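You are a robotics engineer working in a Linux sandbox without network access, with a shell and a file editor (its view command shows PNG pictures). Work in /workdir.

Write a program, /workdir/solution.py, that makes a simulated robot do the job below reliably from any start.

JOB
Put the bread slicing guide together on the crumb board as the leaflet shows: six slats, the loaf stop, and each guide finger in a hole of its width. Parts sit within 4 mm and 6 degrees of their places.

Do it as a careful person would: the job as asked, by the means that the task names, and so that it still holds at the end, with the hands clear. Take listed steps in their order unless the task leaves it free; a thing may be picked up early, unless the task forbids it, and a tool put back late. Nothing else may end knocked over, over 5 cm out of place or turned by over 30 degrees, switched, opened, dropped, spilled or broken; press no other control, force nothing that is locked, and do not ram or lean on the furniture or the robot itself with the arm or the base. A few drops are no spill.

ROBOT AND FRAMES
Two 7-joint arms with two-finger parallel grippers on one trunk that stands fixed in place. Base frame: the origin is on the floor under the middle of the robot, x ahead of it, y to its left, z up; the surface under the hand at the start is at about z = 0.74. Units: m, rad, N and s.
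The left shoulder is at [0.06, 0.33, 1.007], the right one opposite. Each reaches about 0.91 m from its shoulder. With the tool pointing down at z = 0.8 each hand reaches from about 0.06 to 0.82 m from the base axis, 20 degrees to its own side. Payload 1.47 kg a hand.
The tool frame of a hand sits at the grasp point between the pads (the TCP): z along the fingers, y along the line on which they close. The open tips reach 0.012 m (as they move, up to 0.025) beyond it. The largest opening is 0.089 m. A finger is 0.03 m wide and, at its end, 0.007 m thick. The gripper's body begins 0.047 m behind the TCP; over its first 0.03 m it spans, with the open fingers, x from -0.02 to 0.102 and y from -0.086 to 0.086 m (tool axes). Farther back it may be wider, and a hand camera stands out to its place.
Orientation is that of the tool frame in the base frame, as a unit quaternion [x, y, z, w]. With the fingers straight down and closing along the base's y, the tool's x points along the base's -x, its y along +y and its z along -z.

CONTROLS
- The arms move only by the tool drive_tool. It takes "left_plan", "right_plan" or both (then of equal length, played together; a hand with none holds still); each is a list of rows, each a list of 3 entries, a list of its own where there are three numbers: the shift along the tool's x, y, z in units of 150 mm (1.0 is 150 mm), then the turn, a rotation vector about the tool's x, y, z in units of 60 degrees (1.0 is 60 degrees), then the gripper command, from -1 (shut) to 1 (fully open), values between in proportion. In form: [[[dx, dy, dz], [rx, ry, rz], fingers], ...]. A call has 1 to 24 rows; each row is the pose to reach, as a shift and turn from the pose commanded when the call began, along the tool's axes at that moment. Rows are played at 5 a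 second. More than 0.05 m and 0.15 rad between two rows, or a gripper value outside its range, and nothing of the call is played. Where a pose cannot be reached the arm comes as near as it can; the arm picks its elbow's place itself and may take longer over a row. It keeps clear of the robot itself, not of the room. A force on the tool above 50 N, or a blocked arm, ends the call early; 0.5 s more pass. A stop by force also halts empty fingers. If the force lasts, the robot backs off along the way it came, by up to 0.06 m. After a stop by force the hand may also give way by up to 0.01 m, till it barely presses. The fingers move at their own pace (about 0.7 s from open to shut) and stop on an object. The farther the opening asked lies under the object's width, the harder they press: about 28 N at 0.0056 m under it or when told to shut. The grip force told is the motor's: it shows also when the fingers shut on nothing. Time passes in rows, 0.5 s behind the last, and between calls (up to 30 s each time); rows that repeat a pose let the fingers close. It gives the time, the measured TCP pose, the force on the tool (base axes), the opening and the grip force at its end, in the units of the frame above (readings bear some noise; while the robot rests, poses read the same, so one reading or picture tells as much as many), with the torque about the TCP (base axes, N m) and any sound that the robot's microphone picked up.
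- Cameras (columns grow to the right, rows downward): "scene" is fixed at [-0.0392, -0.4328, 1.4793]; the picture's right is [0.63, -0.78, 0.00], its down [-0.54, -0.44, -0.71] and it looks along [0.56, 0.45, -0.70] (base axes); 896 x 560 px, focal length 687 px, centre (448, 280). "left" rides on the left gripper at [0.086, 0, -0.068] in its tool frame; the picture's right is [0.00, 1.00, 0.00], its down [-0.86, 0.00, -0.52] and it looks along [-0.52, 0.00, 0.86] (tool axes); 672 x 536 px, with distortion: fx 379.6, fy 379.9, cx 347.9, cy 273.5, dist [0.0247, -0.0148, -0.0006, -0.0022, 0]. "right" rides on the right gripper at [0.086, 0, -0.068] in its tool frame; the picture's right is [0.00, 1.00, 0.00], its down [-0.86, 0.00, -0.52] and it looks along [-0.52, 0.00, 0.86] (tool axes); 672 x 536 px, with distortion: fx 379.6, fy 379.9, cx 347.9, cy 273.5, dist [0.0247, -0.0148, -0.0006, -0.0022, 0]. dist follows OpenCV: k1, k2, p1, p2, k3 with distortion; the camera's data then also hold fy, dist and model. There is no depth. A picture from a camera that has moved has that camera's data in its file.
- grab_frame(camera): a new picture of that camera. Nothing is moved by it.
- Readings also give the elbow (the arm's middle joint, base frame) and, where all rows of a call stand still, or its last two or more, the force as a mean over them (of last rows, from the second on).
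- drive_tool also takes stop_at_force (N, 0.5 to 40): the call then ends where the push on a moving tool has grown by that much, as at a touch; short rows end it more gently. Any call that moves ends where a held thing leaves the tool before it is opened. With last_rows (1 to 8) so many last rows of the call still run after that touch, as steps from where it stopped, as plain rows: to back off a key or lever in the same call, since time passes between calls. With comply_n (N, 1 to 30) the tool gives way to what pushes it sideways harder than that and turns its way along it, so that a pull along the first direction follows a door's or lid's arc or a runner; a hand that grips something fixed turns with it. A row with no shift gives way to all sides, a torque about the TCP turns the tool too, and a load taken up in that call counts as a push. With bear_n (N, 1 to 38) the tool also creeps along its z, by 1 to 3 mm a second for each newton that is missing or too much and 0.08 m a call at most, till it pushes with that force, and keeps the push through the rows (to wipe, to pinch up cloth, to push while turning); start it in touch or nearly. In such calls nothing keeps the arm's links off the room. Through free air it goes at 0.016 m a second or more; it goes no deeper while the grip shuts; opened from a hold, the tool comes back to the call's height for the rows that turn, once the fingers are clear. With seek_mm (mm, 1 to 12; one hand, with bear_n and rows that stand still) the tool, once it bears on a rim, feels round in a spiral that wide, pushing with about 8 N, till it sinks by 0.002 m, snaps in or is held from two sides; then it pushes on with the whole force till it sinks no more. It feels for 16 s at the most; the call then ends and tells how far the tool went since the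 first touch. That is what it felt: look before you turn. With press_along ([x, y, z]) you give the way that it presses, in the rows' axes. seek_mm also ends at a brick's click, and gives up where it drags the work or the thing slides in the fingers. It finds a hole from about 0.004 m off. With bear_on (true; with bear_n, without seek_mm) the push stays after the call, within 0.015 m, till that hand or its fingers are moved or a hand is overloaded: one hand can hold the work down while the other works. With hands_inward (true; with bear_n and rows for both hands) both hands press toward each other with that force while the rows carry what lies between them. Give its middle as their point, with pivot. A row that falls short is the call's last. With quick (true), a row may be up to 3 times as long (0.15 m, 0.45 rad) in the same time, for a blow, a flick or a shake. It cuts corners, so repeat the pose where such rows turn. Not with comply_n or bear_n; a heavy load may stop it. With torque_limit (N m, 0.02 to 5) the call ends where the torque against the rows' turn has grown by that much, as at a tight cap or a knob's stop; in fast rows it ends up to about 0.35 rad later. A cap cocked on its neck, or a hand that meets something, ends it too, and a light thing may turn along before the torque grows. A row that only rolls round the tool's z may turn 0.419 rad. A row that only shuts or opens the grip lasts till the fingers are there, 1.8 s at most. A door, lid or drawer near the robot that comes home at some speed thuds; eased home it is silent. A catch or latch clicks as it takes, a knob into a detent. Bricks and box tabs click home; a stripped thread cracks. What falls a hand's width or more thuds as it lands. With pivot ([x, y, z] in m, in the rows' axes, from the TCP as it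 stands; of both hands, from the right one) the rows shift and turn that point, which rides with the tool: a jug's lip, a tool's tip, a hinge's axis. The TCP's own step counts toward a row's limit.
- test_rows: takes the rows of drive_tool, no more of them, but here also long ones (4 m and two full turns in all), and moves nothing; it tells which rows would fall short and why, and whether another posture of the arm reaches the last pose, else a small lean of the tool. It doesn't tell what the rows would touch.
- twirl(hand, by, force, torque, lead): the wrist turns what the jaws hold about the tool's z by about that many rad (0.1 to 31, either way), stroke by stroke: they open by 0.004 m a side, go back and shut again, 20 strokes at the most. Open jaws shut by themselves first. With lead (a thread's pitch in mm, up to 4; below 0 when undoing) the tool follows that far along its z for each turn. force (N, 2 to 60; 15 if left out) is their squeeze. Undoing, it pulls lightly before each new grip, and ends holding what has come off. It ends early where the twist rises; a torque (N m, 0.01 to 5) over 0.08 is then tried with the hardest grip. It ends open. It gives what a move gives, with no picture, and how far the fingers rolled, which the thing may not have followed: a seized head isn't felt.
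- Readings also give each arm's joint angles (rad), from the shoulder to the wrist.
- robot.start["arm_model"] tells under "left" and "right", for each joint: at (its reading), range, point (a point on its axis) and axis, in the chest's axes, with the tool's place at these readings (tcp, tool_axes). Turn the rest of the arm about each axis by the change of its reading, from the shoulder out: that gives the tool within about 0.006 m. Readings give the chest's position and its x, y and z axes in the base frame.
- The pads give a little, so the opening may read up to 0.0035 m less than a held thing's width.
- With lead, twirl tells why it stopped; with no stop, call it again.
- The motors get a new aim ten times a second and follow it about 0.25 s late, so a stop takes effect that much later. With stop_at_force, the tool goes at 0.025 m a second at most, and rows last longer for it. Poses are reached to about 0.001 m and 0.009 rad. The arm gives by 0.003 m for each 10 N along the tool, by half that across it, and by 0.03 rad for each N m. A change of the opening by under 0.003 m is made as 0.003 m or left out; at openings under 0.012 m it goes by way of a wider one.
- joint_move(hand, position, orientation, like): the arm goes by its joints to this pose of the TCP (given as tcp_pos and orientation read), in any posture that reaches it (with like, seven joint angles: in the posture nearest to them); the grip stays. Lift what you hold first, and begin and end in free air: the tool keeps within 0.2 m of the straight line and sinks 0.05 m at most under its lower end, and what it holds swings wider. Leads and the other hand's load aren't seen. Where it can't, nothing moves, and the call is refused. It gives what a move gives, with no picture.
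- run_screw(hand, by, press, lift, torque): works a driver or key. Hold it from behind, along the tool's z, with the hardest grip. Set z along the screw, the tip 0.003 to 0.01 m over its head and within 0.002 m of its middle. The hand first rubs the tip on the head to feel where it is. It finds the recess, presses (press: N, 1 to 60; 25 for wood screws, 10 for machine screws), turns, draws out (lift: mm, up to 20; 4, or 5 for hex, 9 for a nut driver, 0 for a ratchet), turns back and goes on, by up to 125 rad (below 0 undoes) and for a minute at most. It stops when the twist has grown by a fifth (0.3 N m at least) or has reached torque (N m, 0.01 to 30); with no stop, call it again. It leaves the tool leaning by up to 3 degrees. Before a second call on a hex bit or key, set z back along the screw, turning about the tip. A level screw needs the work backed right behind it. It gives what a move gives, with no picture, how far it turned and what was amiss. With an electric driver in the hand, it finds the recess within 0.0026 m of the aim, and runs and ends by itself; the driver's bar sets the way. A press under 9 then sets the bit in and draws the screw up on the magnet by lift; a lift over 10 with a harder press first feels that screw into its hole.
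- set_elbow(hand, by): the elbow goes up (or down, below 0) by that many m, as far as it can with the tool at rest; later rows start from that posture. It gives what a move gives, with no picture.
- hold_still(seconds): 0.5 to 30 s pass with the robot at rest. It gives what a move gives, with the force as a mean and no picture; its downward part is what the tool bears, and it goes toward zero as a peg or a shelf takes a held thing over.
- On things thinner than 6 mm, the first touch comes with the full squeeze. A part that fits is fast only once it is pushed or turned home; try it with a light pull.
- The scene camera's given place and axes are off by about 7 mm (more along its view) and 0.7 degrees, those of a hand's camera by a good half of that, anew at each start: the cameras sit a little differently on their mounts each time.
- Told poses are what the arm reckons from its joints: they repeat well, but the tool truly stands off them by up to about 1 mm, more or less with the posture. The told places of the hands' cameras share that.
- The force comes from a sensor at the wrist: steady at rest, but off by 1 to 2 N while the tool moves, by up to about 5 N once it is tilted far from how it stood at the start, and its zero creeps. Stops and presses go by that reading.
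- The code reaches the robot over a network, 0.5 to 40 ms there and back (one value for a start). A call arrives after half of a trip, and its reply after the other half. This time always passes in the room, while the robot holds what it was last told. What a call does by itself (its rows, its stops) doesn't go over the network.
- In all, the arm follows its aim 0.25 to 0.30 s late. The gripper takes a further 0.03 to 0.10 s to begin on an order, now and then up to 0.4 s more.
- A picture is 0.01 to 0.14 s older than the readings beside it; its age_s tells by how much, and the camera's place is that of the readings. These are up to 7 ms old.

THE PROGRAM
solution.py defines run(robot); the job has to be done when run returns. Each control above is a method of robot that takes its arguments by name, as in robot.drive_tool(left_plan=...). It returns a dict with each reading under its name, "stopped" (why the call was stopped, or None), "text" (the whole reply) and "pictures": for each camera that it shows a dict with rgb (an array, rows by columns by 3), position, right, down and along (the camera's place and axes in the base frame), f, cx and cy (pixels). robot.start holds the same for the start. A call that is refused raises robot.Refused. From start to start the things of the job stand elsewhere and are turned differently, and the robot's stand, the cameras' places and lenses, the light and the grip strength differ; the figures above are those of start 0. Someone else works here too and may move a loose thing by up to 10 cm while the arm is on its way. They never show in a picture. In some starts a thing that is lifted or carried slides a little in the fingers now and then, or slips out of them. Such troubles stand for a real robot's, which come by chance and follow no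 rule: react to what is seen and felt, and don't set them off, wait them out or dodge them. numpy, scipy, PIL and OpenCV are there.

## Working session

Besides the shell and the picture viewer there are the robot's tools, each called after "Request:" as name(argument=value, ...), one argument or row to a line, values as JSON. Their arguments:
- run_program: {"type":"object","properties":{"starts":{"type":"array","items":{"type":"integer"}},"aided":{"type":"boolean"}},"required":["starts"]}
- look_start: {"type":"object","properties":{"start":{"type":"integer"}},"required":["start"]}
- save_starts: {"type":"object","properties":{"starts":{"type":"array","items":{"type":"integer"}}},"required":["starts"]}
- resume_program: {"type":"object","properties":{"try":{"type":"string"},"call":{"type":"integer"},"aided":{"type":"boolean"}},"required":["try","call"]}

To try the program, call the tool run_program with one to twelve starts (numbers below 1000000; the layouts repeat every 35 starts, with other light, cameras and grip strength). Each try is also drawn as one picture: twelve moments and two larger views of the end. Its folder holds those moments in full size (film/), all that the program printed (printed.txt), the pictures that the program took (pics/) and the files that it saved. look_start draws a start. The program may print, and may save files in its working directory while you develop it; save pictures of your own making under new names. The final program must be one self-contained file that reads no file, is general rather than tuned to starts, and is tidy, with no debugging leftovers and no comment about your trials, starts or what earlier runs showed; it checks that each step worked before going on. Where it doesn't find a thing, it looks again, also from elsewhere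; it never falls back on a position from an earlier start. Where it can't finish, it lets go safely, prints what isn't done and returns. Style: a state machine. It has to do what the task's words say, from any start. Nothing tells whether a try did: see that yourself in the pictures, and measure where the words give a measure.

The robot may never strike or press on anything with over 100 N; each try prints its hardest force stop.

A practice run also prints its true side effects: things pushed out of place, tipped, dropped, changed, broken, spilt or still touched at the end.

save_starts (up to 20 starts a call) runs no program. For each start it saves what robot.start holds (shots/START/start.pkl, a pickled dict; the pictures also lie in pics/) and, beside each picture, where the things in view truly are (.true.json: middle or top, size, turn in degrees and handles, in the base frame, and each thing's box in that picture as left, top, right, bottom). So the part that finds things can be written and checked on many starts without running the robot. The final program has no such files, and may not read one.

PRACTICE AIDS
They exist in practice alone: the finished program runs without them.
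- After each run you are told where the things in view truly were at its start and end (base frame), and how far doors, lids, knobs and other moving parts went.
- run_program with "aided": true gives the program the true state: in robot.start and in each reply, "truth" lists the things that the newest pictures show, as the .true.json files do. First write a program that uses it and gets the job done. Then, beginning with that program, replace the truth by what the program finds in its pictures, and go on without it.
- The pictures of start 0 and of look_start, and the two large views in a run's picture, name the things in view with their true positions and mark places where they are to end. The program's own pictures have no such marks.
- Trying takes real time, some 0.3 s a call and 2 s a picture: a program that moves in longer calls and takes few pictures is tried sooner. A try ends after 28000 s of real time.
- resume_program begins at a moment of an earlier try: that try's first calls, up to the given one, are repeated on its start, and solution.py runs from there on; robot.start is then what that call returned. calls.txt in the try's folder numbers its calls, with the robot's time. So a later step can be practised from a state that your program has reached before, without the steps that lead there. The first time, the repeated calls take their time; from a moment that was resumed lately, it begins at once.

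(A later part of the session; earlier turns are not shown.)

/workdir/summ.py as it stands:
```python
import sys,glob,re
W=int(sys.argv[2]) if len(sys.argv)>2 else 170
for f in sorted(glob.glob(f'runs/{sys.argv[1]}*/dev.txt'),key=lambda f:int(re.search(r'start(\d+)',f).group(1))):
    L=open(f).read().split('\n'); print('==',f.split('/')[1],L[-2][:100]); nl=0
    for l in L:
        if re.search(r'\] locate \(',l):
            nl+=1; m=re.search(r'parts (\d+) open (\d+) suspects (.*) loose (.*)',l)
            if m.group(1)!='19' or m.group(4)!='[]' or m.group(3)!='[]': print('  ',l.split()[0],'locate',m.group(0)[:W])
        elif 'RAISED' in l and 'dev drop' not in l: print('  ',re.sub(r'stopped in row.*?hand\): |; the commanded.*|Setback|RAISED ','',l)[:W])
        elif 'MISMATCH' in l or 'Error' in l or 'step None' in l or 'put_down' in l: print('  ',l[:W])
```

Request:
run_program(
  starts=[17,18,19,20,21,22,23,24,25,26,28,29],
  aided=true,
)

```text
start 17: the program ran to its end; ended at 1313 s after 947 calls; force stops 0; side effects: none; picture: runs/014_start17/film.png
truly, at the start (base frame, m): crumb board middle [0.433, 0.094, 0.756], turned -83.0 degrees; board slat middle [0.376, 0.34, 0.746], turned 90.0 degrees; board slat middle [0.304, -0.228, 0.746], turned -50.0 degrees; board slat middle [0.387, 0.409, 0.746], turned 82.0 degrees; board slat middle [0.764, -0.096, 0.746], turned 173.0 degrees; board slat middle [0.266, 0.134, 0.746], turned 19.0 degrees; board slat middle [0.409, -0.231, 0.746], turned 6.0 degrees; loaf stop middle [0.596, 0.159, 0.78], turned -6.0 degrees; narrow guide finger middle [0.58, -0.184, 0.798], turned -84.0 degrees; narrow guide finger middle [0.518, -0.13, 0.798], turned -84.0 degrees; medium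 guide finger middle [0.574, -0.124, 0.798], turned -84.0 degrees; medium guide finger middle [0.586, -0.244, 0.798], turned -84.0 degrees; wide guide finger middle [0.53, -0.249, 0.798], turned -84.0 degrees; wide guide finger middle [0.524, -0.19, 0.798], turned -84.0 degrees; narrow guide finger middle [0.492, 0.34, 0.798], turned -97.0 degrees; narrow guide finger middle [0.548, 0.333, 0.798], turned -97.0 degrees
truly, at the end (base frame, m): crumb board middle [0.433, 0.094, 0.756], turned -83.0 degrees; board slat middle [0.421, 0.181, 0.766], turned 97.0 degrees; board slat middle [0.431, 0.104, 0.766], turned -83.0 degrees; board slat middle [0.427, 0.143, 0.766], turned 97.0 degrees; board slat middle [0.447, -0.011, 0.766], turned 97.0 degrees; board slat middle [0.437, 0.066, 0.766], turned 98.0 degrees; board slat middle [0.442, 0.027, 0.766], turned -83.0 degrees; loaf stop middle [0.418, 0.212, 0.79], turned -83.0 degrees; narrow guide finger middle [0.342, 0.168, 0.802], turned -173.0 degrees; narrow guide finger middle [0.501, 0.189, 0.802], turned -173.0 degrees; medium guide finger middle [0.506, 0.148, 0.802], turned -83.0 degrees; medium guide finger middle [0.345, 0.149, 0.802], turned 97.0 degrees; wide guide finger middle [0.355, 0.072, 0.802], turned -82.0 degrees; wide guide finger middle [0.513, 0.092, 0.802], turned 97.0 degrees; narrow guide finger middle [0.499, 0.205, 0.802], turned 97.0 degrees; narrow guide finger middle [0.341, 0.185, 0.802], turned 97.0 degrees
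carry: the right hand did not get there: stopped in row 3 (right hand): the held thing left the tool; the commanded pose is now the measured one
The slicing guide is put together.

start 18: the program ran to its end; ended at 1248 s after 892 calls; force stops 0; side effects: none; picture: runs/014_start18/film.png
truly, at the start (base frame, m): crumb board middle [0.538, 0.063, 0.756], turned 175.0 degrees; board slat middle [0.582, 0.225, 0.746], turned 91.0 degrees; board slat middle [0.454, -0.095, 0.746], turned 79.0 degrees; board slat middle [0.443, 0.271, 0.746], turned -24.0 degrees; board slat middle [0.658, -0.334, 0.746], turned 114.0 degrees; board slat middle [0.778, 0.309, 0.746], turned 23.0 degrees; board slat middle [0.587, -0.173, 0.746], turned -179.0 degrees; loaf stop middle [0.775, 0.123, 0.78], turned -4.0 degrees; narrow guide finger middle [0.711, -0.17, 0.798], turned -104.0 degrees; narrow guide finger middle [0.671, -0.099, 0.798], turned -104.0 degrees; medium guide finger middle [0.725, -0.112, 0.798], turned -104.0 degrees; medium guide finger middle [0.697, -0.229, 0.798], turned -104.0 degrees; wide guide finger middle [0.642, -0.215, 0.798], turned -104.0 degrees; wide guide finger middle [0.657, -0.157, 0.798], turned -104.0 degrees; narrow guide finger middle [0.608, 0.368, 0.798], turned -65.0 degrees; narrow guide finger middle [0.659, 0.392, 0.798], turned -65.0 degrees
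truly, at the end (base frame, m): crumb board middle [0.538, 0.063, 0.756], turned 175.0 degrees; board slat middle [0.548, 0.061, 0.766], turned 175.0 degrees; board slat middle [0.509, 0.065, 0.766], turned 175.0 degrees; board slat middle [0.625, 0.055, 0.766], turned -5.0 degrees; board slat middle [0.587, 0.058, 0.766], turned 175.0 degrees; board slat middle [0.431, 0.072, 0.766], turned -5.0 degrees; board slat middle [0.47, 0.068, 0.766], turned 175.0 degrees; loaf stop middle [0.657, 0.052, 0.79], turned 175.0 degrees; narrow guide finger middle [0.631, -0.026, 0.802], turned 85.0 degrees; narrow guide finger middle [0.615, -0.025, 0.802], turned 85.0 degrees; medium guide finger middle [0.596, -0.023, 0.802], turned -5.0 degrees; medium guide finger middle [0.575, -0.021, 0.802], turned 175.0 degrees; wide guide finger middle [0.548, -0.019, 0.802], turned 175.0 degrees; wide guide finger middle [0.519, -0.016, 0.802], turned 175.0 degrees; narrow guide finger middle [0.646, 0.134, 0.803], turned 174.0 degrees; narrow guide finger middle [0.63, 0.134, 0.802], turned -95.0 degrees
not found yet: medium guide finger
The slicing guide is put together.

start 19: the program ran to its end; ended at 1484 s after 1070 calls; force stops 0; side effects: none; picture: runs/014_start19/film.png
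truly, at the start (base frame, m): crumb board middle [0.616, 0.003, 0.756], turned -92.0 degrees; board slat middle [0.485, 0.135, 0.746], turned -174.0 degrees; board slat middle [0.461, -0.162, 0.746], turned -169.0 degrees; board slat middle [0.501, 0.325, 0.746], turned -162.0 degrees; board slat middle [0.524, -0.286, 0.746], turned 2.0 degrees; board slat middle [0.592, 0.322, 0.746], turned -162.0 degrees; board slat middle [0.57, -0.311, 0.746], turned 1.0 degrees; loaf stop middle [0.795, -0.036, 0.78], turned 13.0 degrees; narrow guide finger middle [0.72, -0.324, 0.798], turned -86.0 degrees; narrow guide finger middle [0.66, -0.268, 0.798], turned -86.0 degrees; medium guide finger middle [0.716, -0.265, 0.798], turned -86.0 degrees; medium guide finger middle [0.724, -0.384, 0.798], turned -86.0 degrees; wide guide finger middle [0.668, -0.388, 0.798], turned -86.0 degrees; wide guide finger middle [0.664, -0.328, 0.798], turned -86.0 degrees; narrow guide finger middle [0.748, 0.197, 0.798], turned -78.0 degrees; narrow guide finger middle [0.802, 0.209, 0.798], turned -78.0 degrees
truly, at the end (base frame, m): crumb board middle [0.616, 0.003, 0.756], turned -92.0 degrees; board slat middle [0.614, -0.065, 0.766], turned -92.0 degrees; board slat middle [0.613, -0.104, 0.766], turned -92.0 degrees; board slat middle [0.619, 0.091, 0.766], turned -92.0 degrees; board slat middle [0.616, 0.013, 0.766], turned 89.0 degrees; board slat middle [0.618, 0.052, 0.766], turned -92.0 degrees; board slat middle [0.615, -0.026, 0.766], turned -92.0 degrees; loaf stop middle [0.62, 0.122, 0.79], turned 88.0 degrees; narrow guide finger middle [0.539, 0.106, 0.802], turned 179.0 degrees; narrow guide finger middle [0.538, 0.09, 0.802], turned 178.0 degrees; medium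 guide finger middle [0.537, 0.05, 0.802], turned 88.0 degrees; medium guide finger middle [0.538, 0.072, 0.802], turned -91.0 degrees; wide guide finger middle [0.536, 0.023, 0.802], turned -92.0 degrees; wide guide finger middle [0.535, -0.007, 0.802], turned 88.0 degrees; narrow guide finger middle [0.698, 0.086, 0.802], turned 178.0 degrees; narrow guide finger middle [0.699, 0.102, 0.802], turned 178.0 degrees
carry: the right hand did not get there: stopped in row 3 (right hand): the held thing left the tool; the commanded pose is now the measured one
The slicing guide is put together.

start 20: the program ran to its end; ended at 1426 s after 1046 calls; force stops 0; side effects: none; picture: runs/014_start20/film.png
truly, at the start (base frame, m): crumb board middle [0.595, 0.059, 0.756], turned -91.0 degrees; board slat middle [0.481, 0.45, 0.746], turned 4.0 degrees; board slat middle [0.442, -0.164, 0.746], turned 30.0 degrees; board slat middle [0.585, 0.352, 0.746], turned -16.0 degrees; board slat middle [0.533, -0.302, 0.746], turned -90.0 degrees; board slat middle [0.445, 0.121, 0.746], turned -27.0 degrees; board slat middle [0.792, -0.179, 0.746], turned 162.0 degrees; loaf stop middle [0.761, 0.127, 0.78], turned 0.0 degrees; narrow guide finger middle [0.711, -0.229, 0.798], turned -92.0 degrees; narrow guide finger middle [0.657, -0.167, 0.798], turned -92.0 degrees; medium guide finger middle [0.713, -0.169, 0.798], turned -92.0 degrees; medium guide finger middle [0.71, -0.289, 0.798], turned -92.0 degrees; wide guide finger middle [0.654, -0.287, 0.798], turned -92.0 degrees; wide guide finger middle [0.655, -0.227, 0.798], turned -92.0 degrees; narrow guide finger middle [0.65, 0.251, 0.798], turned -92.0 degrees; narrow guide finger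 middle [0.706, 0.249, 0.798], turned -92.0 degrees
truly, at the end (base frame, m): crumb board middle [0.595, 0.059, 0.756], turned -91.0 degrees; board slat middle [0.597, 0.147, 0.766], turned -91.0 degrees; board slat middle [0.596, 0.108, 0.766], turned -91.0 degrees; board slat middle [0.594, 0.03, 0.766], turned -91.0 degrees; board slat middle [0.595, 0.069, 0.766], turned -91.0 degrees; board slat middle [0.594, -0.009, 0.766], turned -91.0 degrees; board slat middle [0.593, -0.048, 0.766], turned 89.0 degrees; loaf stop middle [0.597, 0.178, 0.79], turned 89.0 degrees; narrow guide finger middle [0.516, 0.145, 0.802], turned 89.0 degrees; narrow guide finger middle [0.517, 0.162, 0.802], turned -91.0 degrees; medium guide finger middle [0.516, 0.127, 0.802], turned 89.0 degrees; medium guide finger middle [0.516, 0.104, 0.802], turned 89.0 degrees; wide guide finger middle [0.515, 0.048, 0.802], turned -91.0 degrees; wide guide finger middle [0.515, 0.078, 0.802], turned -91.0 degrees; narrow guide finger middle [0.677, 0.159, 0.802], turned 89.0 degrees; narrow guide finger middle [0.677, 0.142, 0.802], turned -1.0 degrees
grip: the narrow guide finger did not come along
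carry: the right hand did not get there: stopped in row 14 (right hand): the held thing left the tool; the commanded pose is now the measured one
The slicing guide is put together.

start 21: the program ran to its end; ended at 1204 s after 866 calls; force stops 0; side effects: none; picture: runs/014_start21/film.png
truly, at the start (base frame, m): crumb board middle [0.598, 0.014, 0.756], turned -93.0 degrees; board slat middle [0.58, 0.31, 0.746], turned 165.0 degrees; board slat middle [0.417, -0.145, 0.746], turned -147.0 degrees; board slat middle [0.414, 0.3, 0.746], turned 5.0 degrees; board slat middle [0.541, -0.223, 0.746], turned -145.0 degrees; board slat middle [0.432, 0.1, 0.746], turned -27.0 degrees; board slat middle [0.62, -0.427, 0.746], turned -131.0 degrees; loaf stop middle [0.752, -0.051, 0.78], turned -18.0 degrees; narrow guide finger middle [0.701, -0.244, 0.798], turned -98.0 degrees; narrow guide finger middle [0.653, -0.177, 0.798], turned -98.0 degrees; medium guide finger middle [0.709, -0.184, 0.798], turned -98.0 degrees; medium guide finger middle [0.693, -0.303, 0.798], turned -98.0 degrees; wide guide finger middle [0.637, -0.296, 0.798], turned -98.0 degrees; wide guide finger middle [0.645, -0.236, 0.798], turned -98.0 degrees; narrow guide finger middle [0.705, 0.215, 0.798], turned -87.0 degrees; narrow guide finger middle [0.761, 0.218, 0.798], turned -87.0 degrees
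truly, at the end (base frame, m): crumb board middle [0.598, 0.014, 0.756], turned -93.0 degrees; board slat middle [0.603, 0.102, 0.766], turned 87.0 degrees; board slat middle [0.596, -0.015, 0.766], turned -93.0 degrees; board slat middle [0.6, 0.063, 0.766], turned -93.0 degrees; board slat middle [0.593, -0.092, 0.766], turned 87.0 degrees; board slat middle [0.595, -0.054, 0.766], turned -93.0 degrees; board slat middle [0.599, 0.024, 0.766], turned -93.0 degrees; loaf stop middle [0.604, 0.133, 0.79], turned -93.0 degrees; narrow guide finger middle [0.522, 0.103, 0.802], turned 87.0 degrees; narrow guide finger middle [0.523, 0.119, 0.802], turned -93.0 degrees; medium guide finger middle [0.521, 0.084, 0.802], turned 87.0 degrees; medium guide finger middle [0.52, 0.062, 0.802], turned 87.0 degrees; wide guide finger middle [0.519, 0.036, 0.802], turned 87.0 degrees; wide guide finger middle [0.677, -0.002, 0.802], turned 87.0 degrees; narrow guide finger middle [0.682, 0.095, 0.802], turned 177.0 degrees; narrow guide finger middle [0.683, 0.111, 0.802], turned 177.0 degrees
The slicing guide is put together.

start 22: the program ran to its end; ended at 1224 s after 886 calls; force stops 0; side effects: none; picture: runs/014_start22/film.png
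truly, at the start (base frame, m): crumb board middle [0.534, -0.073, 0.756], turned -94.0 degrees; board slat middle [0.356, -0.072, 0.746], turned 17.0 degrees; board slat middle [0.359, -0.276, 0.746], turned -166.0 degrees; board slat middle [0.397, 0.229, 0.746], turned -153.0 degrees; board slat middle [0.457, -0.357, 0.746], turned -176.0 degrees; board slat middle [0.734, 0.302, 0.746], turned -108.0 degrees; board slat middle [0.604, -0.35, 0.746], turned 0.0 degrees; loaf stop middle [0.691, -0.12, 0.78], turned -27.0 degrees; narrow guide finger middle [0.714, -0.329, 0.798], turned -92.0 degrees; narrow guide finger middle [0.66, -0.267, 0.798], turned -92.0 degrees; medium guide finger middle [0.716, -0.269, 0.798], turned -92.0 degrees; medium guide finger middle [0.712, -0.389, 0.798], turned -92.0 degrees; wide guide finger middle [0.657, -0.387, 0.798], turned -92.0 degrees; wide guide finger middle [0.658, -0.327, 0.798], turned -92.0 degrees; narrow guide finger middle [0.555, 0.151, 0.798], turned -93.0 degrees; narrow guide finger middle [0.611, 0.148, 0.798], turned -93.0 degrees
truly, at the end (base frame, m): crumb board middle [0.535, -0.073, 0.756], turned -94.0 degrees; board slat middle [0.535, -0.063, 0.766], turned 86.0 degrees; board slat middle [0.538, -0.024, 0.766], turned 86.0 degrees; board slat middle [0.53, -0.141, 0.766], turned 86.0 degrees; board slat middle [0.528, -0.18, 0.766], turned 86.0 degrees; board slat middle [0.533, -0.102, 0.766], turned -94.0 degrees; board slat middle [0.54, 0.015, 0.766], turned -94.0 degrees; loaf stop middle [0.542, 0.046, 0.79], turned -94.0 degrees; narrow guide finger middle [0.62, 0.022, 0.802], turned 86.0 degrees; narrow guide finger middle [0.62, 0.007, 0.802], turned 177.0 degrees; medium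 guide finger middle [0.459, -0.002, 0.802], turned -94.0 degrees; medium guide finger middle [0.617, -0.035, 0.802], turned -94.0 degrees; wide guide finger middle [0.616, -0.061, 0.802], turned -93.0 degrees; wide guide finger middle [0.614, -0.091, 0.802], turned 86.0 degrees; narrow guide finger middle [0.461, 0.033, 0.802], turned 86.0 degrees; narrow guide finger middle [0.46, 0.017, 0.802], turned -4.0 degrees
The slicing guide is put together.

start 23: the program ran to its end; ended at 1536 s after 1082 calls; force stops 0; side effects: none; picture: runs/014_start23/film.png
truly, at the start (base frame, m): crumb board middle [0.527, -0.022, 0.756], turned -95.0 degrees; board slat middle [0.356, 0.021, 0.746], turned -150.0 degrees; board slat middle [0.387, -0.26, 0.746], turned 160.0 degrees; board slat middle [0.728, 0.236, 0.746], turned 6.0 degrees; board slat middle [0.453, -0.277, 0.746], turned -2.0 degrees; board slat middle [0.41, 0.361, 0.746], turned -165.0 degrees; board slat middle [0.504, -0.286, 0.746], turned -1.0 degrees; loaf stop middle [0.678, -0.025, 0.78], turned 1.0 degrees; narrow guide finger middle [0.62, -0.317, 0.798], turned -83.0 degrees; narrow guide finger middle [0.557, -0.264, 0.798], turned -83.0 degrees; medium guide finger middle [0.612, -0.257, 0.798], turned -83.0 degrees; medium guide finger middle [0.628, -0.376, 0.798], turned -83.0 degrees; wide guide finger middle [0.572, -0.383, 0.798], turned -83.0 degrees; wide guide finger middle [0.565, -0.324, 0.798], turned -83.0 degrees; narrow guide finger middle [0.583, 0.258, 0.798], turned -98.0 degrees; narrow guide finger middle [0.638, 0.25, 0.798], turned -98.0 degrees
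truly, at the end (base frame, m): crumb board middle [0.527, -0.022, 0.756], turned -95.0 degrees; board slat middle [0.521, -0.09, 0.766], turned -95.0 degrees; board slat middle [0.524, -0.051, 0.766], turned -95.0 degrees; board slat middle [0.531, 0.026, 0.766], turned -95.0 degrees; board slat middle [0.528, -0.012, 0.766], turned -95.0 degrees; board slat middle [0.535, 0.066, 0.766], turned -95.0 degrees; board slat middle [0.517, -0.128, 0.766], turned -95.0 degrees; loaf stop middle [0.537, 0.097, 0.79], turned -95.0 degrees; narrow guide finger middle [0.456, 0.085, 0.802], turned -95.0 degrees; narrow guide finger middle [0.454, 0.07, 0.802], turned -95.0 degrees; medium guide finger middle [0.453, 0.05, 0.802], turned 85.0 degrees; medium guide finger middle [0.612, 0.036, 0.802], turned 85.0 degrees; wide guide finger middle [0.608, -0.012, 0.802], turned 85.0 degrees; wide guide finger middle [0.606, -0.041, 0.802], turned 85.0 degrees; narrow guide finger middle [0.615, 0.071, 0.802], turned 85.0 degrees; narrow guide finger middle [0.614, 0.056, 0.802], turned 85.0 degrees
approach: the slat is not where it was
The slicing guide is put together.

start 24: the program ran to its end; ended at 1228 s after 851 calls; force stops 0; side effects: none; picture: runs/014_start24/film.png
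truly, at the start (base frame, m): crumb board middle [0.5, 0.123, 0.756], turned -169.0 degrees; board slat middle [0.372, 0.362, 0.746], turned 27.0 degrees; board slat middle [0.692, -0.282, 0.746], turned 132.0 degrees; board slat middle [0.768, 0.512, 0.746], turned -82.0 degrees; board slat middle [0.45, -0.127, 0.746], turned -4.0 degrees; board slat middle [0.5, 0.418, 0.746], turned -176.0 degrees; board slat middle [0.513, -0.097, 0.746], turned -4.0 degrees; loaf stop middle [0.722, 0.106, 0.78], turned -16.0 degrees; narrow guide finger middle [0.638, -0.121, 0.798], turned -98.0 degrees; narrow guide finger middle [0.591, -0.053, 0.798], turned -98.0 degrees; medium guide finger middle [0.646, -0.062, 0.798], turned -98.0 degrees; medium guide finger middle [0.629, -0.18, 0.798], turned -98.0 degrees; wide guide finger middle [0.573, -0.172, 0.798], turned -98.0 degrees; wide guide finger middle [0.582, -0.113, 0.798], turned -98.0 degrees; narrow guide finger middle [0.606, 0.309, 0.798], turned -75.0 degrees; narrow guide finger middle [0.66, 0.323, 0.798], turned -75.0 degrees
truly, at the end (base frame, m): crumb board middle [0.5, 0.123, 0.756], turned -169.0 degrees; board slat middle [0.587, 0.141, 0.766], turned 11.0 degrees; board slat middle [0.548, 0.133, 0.766], turned -169.0 degrees; board slat middle [0.395, 0.102, 0.766], turned -169.0 degrees; board slat middle [0.51, 0.126, 0.766], turned 11.0 degrees; board slat middle [0.472, 0.118, 0.766], turned 11.0 degrees; board slat middle [0.434, 0.11, 0.766], turned 11.0 degrees; loaf stop middle [0.617, 0.146, 0.79], turned -169.0 degrees; narrow guide finger middle [0.599, 0.061, 0.802], turned -79.0 degrees; narrow guide finger middle [0.614, 0.065, 0.802], turned 101.0 degrees; medium guide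 finger middle [0.558, 0.053, 0.802], turned 11.0 degrees; medium guide finger middle [0.58, 0.058, 0.802], turned -169.0 degrees; wide guide finger middle [0.533, 0.049, 0.802], turned -169.0 degrees; wide guide finger middle [0.503, 0.043, 0.802], turned 11.0 degrees; narrow guide finger middle [0.583, 0.221, 0.803], turned 11.0 degrees; narrow guide finger middle [0.568, 0.218, 0.802], turned -79.0 degrees
The slicing guide is put together.

start 25: the program ran to its end; ended at 1170 s after 849 calls; force stops 0; side effects: none; picture: runs/014_start25/film.png
truly, at the start (base frame, m): crumb board middle [0.538, 0.04, 0.756], turned 150.0 degrees; board slat middle [0.48, 0.245, 0.746], turned 102.0 degrees; board slat middle [0.444, -0.25, 0.746], turned -4.0 degrees; board slat middle [0.479, 0.431, 0.746], turned -22.0 degrees; board slat middle [0.492, -0.236, 0.746], turned 1.0 degrees; board slat middle [0.579, 0.352, 0.746], turned -178.0 degrees; board slat middle [0.584, -0.208, 0.746], turned 35.0 degrees; loaf stop middle [0.755, 0.002, 0.78], turned -8.0 degrees; narrow guide finger middle [0.735, -0.256, 0.798], turned -94.0 degrees; narrow guide finger middle [0.683, -0.192, 0.798], turned -94.0 degrees; medium guide finger middle [0.739, -0.196, 0.798], turned -94.0 degrees; medium guide finger middle [0.731, -0.316, 0.798], turned -94.0 degrees; wide guide finger middle [0.675, -0.312, 0.798], turned -94.0 degrees; wide guide finger middle [0.679, -0.252, 0.798], turned -94.0 degrees; narrow guide finger middle [0.647, 0.24, 0.798], turned -95.0 degrees; narrow guide finger middle [0.703, 0.235, 0.798], turned -95.0 degrees
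truly, at the end (base frame, m): crumb board middle [0.538, 0.04, 0.756], turned 150.0 degrees; board slat middle [0.614, -0.004, 0.766], turned 150.0 degrees; board slat middle [0.513, 0.055, 0.766], turned -30.0 degrees; board slat middle [0.546, 0.035, 0.766], turned 150.0 degrees; board slat middle [0.445, 0.094, 0.766], turned -30.0 degrees; board slat middle [0.479, 0.074, 0.766], turned -30.0 degrees; board slat middle [0.581, 0.016, 0.766], turned 150.0 degrees; loaf stop middle [0.641, -0.019, 0.79], turned -30.0 degrees; narrow guide finger middle [0.585, -0.08, 0.802], turned 60.0 degrees; narrow guide finger middle [0.572, -0.071, 0.802], turned 150.0 degrees; medium guide finger middle [0.554, -0.062, 0.802], turned -30.0 degrees; medium guide finger middle [0.536, -0.051, 0.802], turned -30.0 degrees; wide guide finger middle [0.487, -0.023, 0.802], turned 150.0 degrees; wide guide finger middle [0.513, -0.038, 0.802], turned 150.0 degrees; narrow guide finger middle [0.665, 0.058, 0.802], turned -30.0 degrees; narrow guide finger middle [0.651, 0.067, 0.802], turned -120.0 degrees
The slicing guide is put together.

start 26: the program ran to its end; ended at 1221 s after 875 calls; force stops 0; side effects: none; picture: runs/014_start26/film.png
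truly, at the start (base frame, m): crumb board middle [0.593, -0.034, 0.756], turned -30.0 degrees; board slat middle [0.486, 0.208, 0.746], turned -151.0 degrees; board slat middle [0.47, -0.287, 0.746], turned -173.0 degrees; board slat middle [0.573, 0.219, 0.746], turned 171.0 degrees; board slat middle [0.536, -0.306, 0.746], turned 17.0 degrees; board slat middle [0.84, 0.275, 0.746], turned 43.0 degrees; board slat middle [0.737, -0.5, 0.746], turned -54.0 degrees; loaf stop middle [0.783, 0.041, 0.78], turned -3.0 degrees; narrow guide finger middle [0.692, -0.302, 0.798], turned -65.0 degrees; narrow guide finger middle [0.616, -0.272, 0.798], turned -65.0 degrees; medium guide finger middle [0.666, -0.248, 0.798], turned -65.0 degrees; medium guide finger middle [0.718, -0.357, 0.798], turned -65.0 degrees; wide guide finger middle [0.667, -0.38, 0.798], turned -65.0 degrees; wide guide finger middle [0.641, -0.326, 0.798], turned -65.0 degrees; narrow guide finger middle [0.686, 0.166, 0.798], turned -88.0 degrees; narrow guide finger middle [0.742, 0.168, 0.798], turned -88.0 degrees
truly, at the end (base frame, m): crumb board middle [0.593, -0.034, 0.756], turned -30.0 degrees; board slat middle [0.551, -0.009, 0.766], turned 150.0 degrees; board slat middle [0.652, -0.068, 0.766], turned 150.0 degrees; board slat middle [0.618, -0.048, 0.766], turned 150.0 degrees; board slat middle [0.517, 0.011, 0.766], turned -30.0 degrees; board slat middle [0.585, -0.029, 0.766], turned 150.0 degrees; board slat middle [0.685, -0.087, 0.766], turned -30.0 degrees; loaf stop middle [0.49, 0.026, 0.79], turned 150.0 degrees; narrow guide finger middle [0.56, 0.078, 0.802], turned -30.0 degrees; narrow guide finger middle [0.479, -0.06, 0.802], turned 150.0 degrees;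 medium guide finger middle [0.515, -0.081, 0.802], turned 150.0 degrees; medium guide finger middle [0.577, 0.069, 0.802], turned -30.0 degrees; wide guide finger middle [0.563, -0.109, 0.802], turned 150.0 degrees; wide guide finger middle [0.537, -0.094, 0.802], turned -30.0 degrees; narrow guide finger middle [0.546, 0.086, 0.802], turned -120.0 degrees; narrow guide finger middle [0.465, -0.052, 0.802], turned -120.0 degrees
The slicing guide is put together.

start 28: the program ran to its end; ended at 1201 s after 876 calls; force stops 0; side effects: none; picture: runs/014_start28/film.png
truly, at the start (base frame, m): crumb board middle [0.549, 0.048, 0.756], turned 88.0 degrees; board slat middle [0.464, 0.363, 0.746], turned 20.0 degrees; board slat middle [0.582, -0.367, 0.746], turned 67.0 degrees; board slat middle [0.76, 0.303, 0.746], turned 165.0 degrees; board slat middle [0.436, -0.206, 0.746], turned -25.0 degrees; board slat middle [0.627, 0.499, 0.746], turned 139.0 degrees; board slat middle [0.623, -0.246, 0.746], turned -175.0 degrees; loaf stop middle [0.717, -0.005, 0.78], turned -23.0 degrees; narrow guide finger middle [0.754, -0.209, 0.798], turned -93.0 degrees; narrow guide finger middle [0.701, -0.147, 0.798], turned -93.0 degrees; medium guide finger middle [0.757, -0.149, 0.798], turned -93.0 degrees; medium guide finger middle [0.752, -0.269, 0.798], turned -93.0 degrees; wide guide finger middle [0.696, -0.266, 0.798], turned -93.0 degrees; wide guide finger middle [0.699, -0.207, 0.798], turned -93.0 degrees; narrow guide finger middle [0.637, 0.265, 0.798], turned -90.0 degrees; narrow guide finger middle [0.693, 0.265, 0.798], turned -90.0 degrees
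truly, at the end (base frame, m): crumb board middle [0.549, 0.048, 0.756], turned 88.0 degrees; board slat middle [0.549, 0.038, 0.766], turned -93.0 degrees; board slat middle [0.546, -0.001, 0.766], turned 88.0 degrees; board slat middle [0.553, 0.155, 0.766], turned 88.0 degrees; board slat middle [0.552, 0.116, 0.766], turned -92.0 degrees; board slat middle [0.545, -0.04, 0.766], turned -93.0 degrees; board slat middle [0.55, 0.076, 0.766], turned 88.0 degrees; loaf stop middle [0.544, -0.071, 0.79], turned 88.0 degrees; medium guide finger middle [0.627, 0.0, 0.802], turned -92.0 degrees; wide guide finger middle [0.469, 0.063, 0.802], turned 88.0 degrees; wide guide finger middle [0.468, 0.033, 0.802], turned 88.0 degrees; narrow guide finger middle [0.466, -0.034, 0.802], turned -3.0 degrees; narrow guide finger middle [0.464, -0.05, 0.802], turned -92.0 degrees; medium guide finger middle [0.466, -0.015, 0.802], turned 88.0 degrees; medium guide finger middle [0.467, 0.007, 0.802], turned -92.0 degrees; wide guide finger middle [0.628, 0.026, 0.802], turned 88.0 degrees
The slicing guide is put together.

start 29: the program ran to its end; ended at 1376 s after 989 calls; force stops 0; side effects: none; picture: runs/014_start29/film.png
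truly, at the start (base frame, m): crumb board middle [0.583, -0.012, 0.756], turned 6.0 degrees; board slat middle [0.634, 0.282, 0.746], turned -13.0 degrees; board slat middle [0.484, -0.247, 0.746], turned -7.0 degrees; board slat middle [0.559, 0.301, 0.746], turned 0.0 degrees; board slat middle [0.616, -0.214, 0.746], turned -177.0 degrees; board slat middle [0.471, 0.253, 0.746], turned -10.0 degrees; board slat middle [0.852, -0.304, 0.746], turned -72.0 degrees; loaf stop middle [0.801, -0.028, 0.78], turned 16.0 degrees; narrow guide finger middle [0.74, -0.263, 0.798], turned -89.0 degrees; narrow guide finger middle [0.683, -0.205, 0.798], turned -89.0 degrees; medium guide finger middle [0.739, -0.203, 0.798], turned -89.0 degrees; medium guide finger middle [0.742, -0.323, 0.798], turned -89.0 degrees; wide guide finger middle [0.686, -0.324, 0.798], turned -89.0 degrees; wide guide finger middle [0.684, -0.264, 0.798], turned -89.0 degrees; narrow guide finger middle [0.717, 0.163, 0.798], turned -104.0 degrees; narrow guide finger middle [0.771, 0.149, 0.798], turned -104.0 degrees
truly, at the end (base frame, m): crumb board middle [0.583, -0.012, 0.756], turned 6.0 degrees; board slat middle [0.496, -0.022, 0.766], turned -174.0 degrees; board slat middle [0.651, -0.005, 0.766], turned 6.0 degrees; board slat middle [0.574, -0.014, 0.766], turned -173.0 degrees; board slat middle [0.612, -0.009, 0.766], turned 7.0 degrees; board slat middle [0.535, -0.017, 0.766], turned 6.0 degrees; board slat middle [0.69, 0.0, 0.766], turned 6.0 degrees; loaf stop middle [0.465, -0.025, 0.79], turned 6.0 degrees; narrow guide finger middle [0.508, -0.102, 0.802], turned -84.0 degrees; narrow guide finger middle [0.49, 0.057, 0.802], turned -84.0 degrees; medium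 guide finger middle [0.549, -0.096, 0.802], turned -174.0 degrees; medium guide finger middle [0.509, 0.06, 0.802], turned 6.0 degrees; wide guide finger middle [0.586, 0.069, 0.802], turned -174.0 degrees; wide guide finger middle [0.557, 0.065, 0.802], turned -173.0 degrees; narrow guide finger middle [0.474, 0.056, 0.802], turned -83.0 degrees; narrow guide finger middle [0.492, -0.103, 0.802], turned -84.0 degrees
The slicing guide is put together.
```

```bash
cd /workdir; python summ.py 014 190
```

```text
== 014_start17 [947 1313s] report (0.0) open 0
   [166 241s] carry ('the right hand did not get there: the held thing left the tool
== 014_start18 [892 1248s] report (0.0) open 0
   [54 locate parts 18 open 19 suspects [[0.582, 0.422, 0.808]] loose []
== 014_start19 [1070 1484s] report (0.0) open 0
   [102 156s] carry ('the right hand did not get there: the held thing left the tool
   [159 locate parts 19 open 18 suspects [] loose ['slat [0.478, -0.16, 0.752] up[1.0, 0.0, -0.0]']
   [340 487s] choose (7.5) right slat [0.478, -0.16, 0.752] up[1.0, 0.0, -0.0] -> step None [520.0, -208.0, 0] lean 40 cost 0.44 open 32 grasp [28.42 -0.    0.  ] skew 0
== 014_start20 [1046 1426s] report (0.0) open 0
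   [833 1128s] grip ('the narrow guide finger did not come along')
   [906 1226s] carry ('the right hand did not get there: the held thing left the tool
   [961 locate parts 19 open 1 suspects [] loose ['narrow guide finger [0.464, 0.167, 0.792] up[-0.0, -0.0, -1.0]']
== 014_start21 [866 1204s] report (0.0) open 0
== 014_start22 [886 1224s] report (0.0) open 0
== 014_start23 [1082 1536s] report (0.0) open 0
   [61 105s] approach ('the slat is not where it was')
   [367 locate parts 19 open 14 suspects [] loose ['slat [0.52, -0.129, 0.772] up[-0.01, -0.09, -1.0]']
== 014_start24 [851 1228s] report (0.0) open 0
== 014_start25 [849 1170s] report (0.0) open 0
== 014_start26 [875 1221s] report (0.0) open 0
== 014_start28 [876 1201s] report (0.0) open 0
== 014_start29 [989 1376s] report (0.0) open 0
   [736 1036s] choose (0.7) left wide guide finger [0.786, 0.207, 0.798] up[-0.0, -0.0, 1.0] -> step None [520.0, 160.0, 2] lean 10 cost 0.51 open 46 grasp [-0.   -4.32 53.58] skew 0
   [806 1129s] choose (0.6) left medium guide finger [0.8, 0.266, 0.798] up[-0.0, -0.0, 1.0] -> step None [520.0, 160.0, 2] lean 10 cost 0.50 open 38 grasp [-0.   -4.34 53.72] skew 0
```

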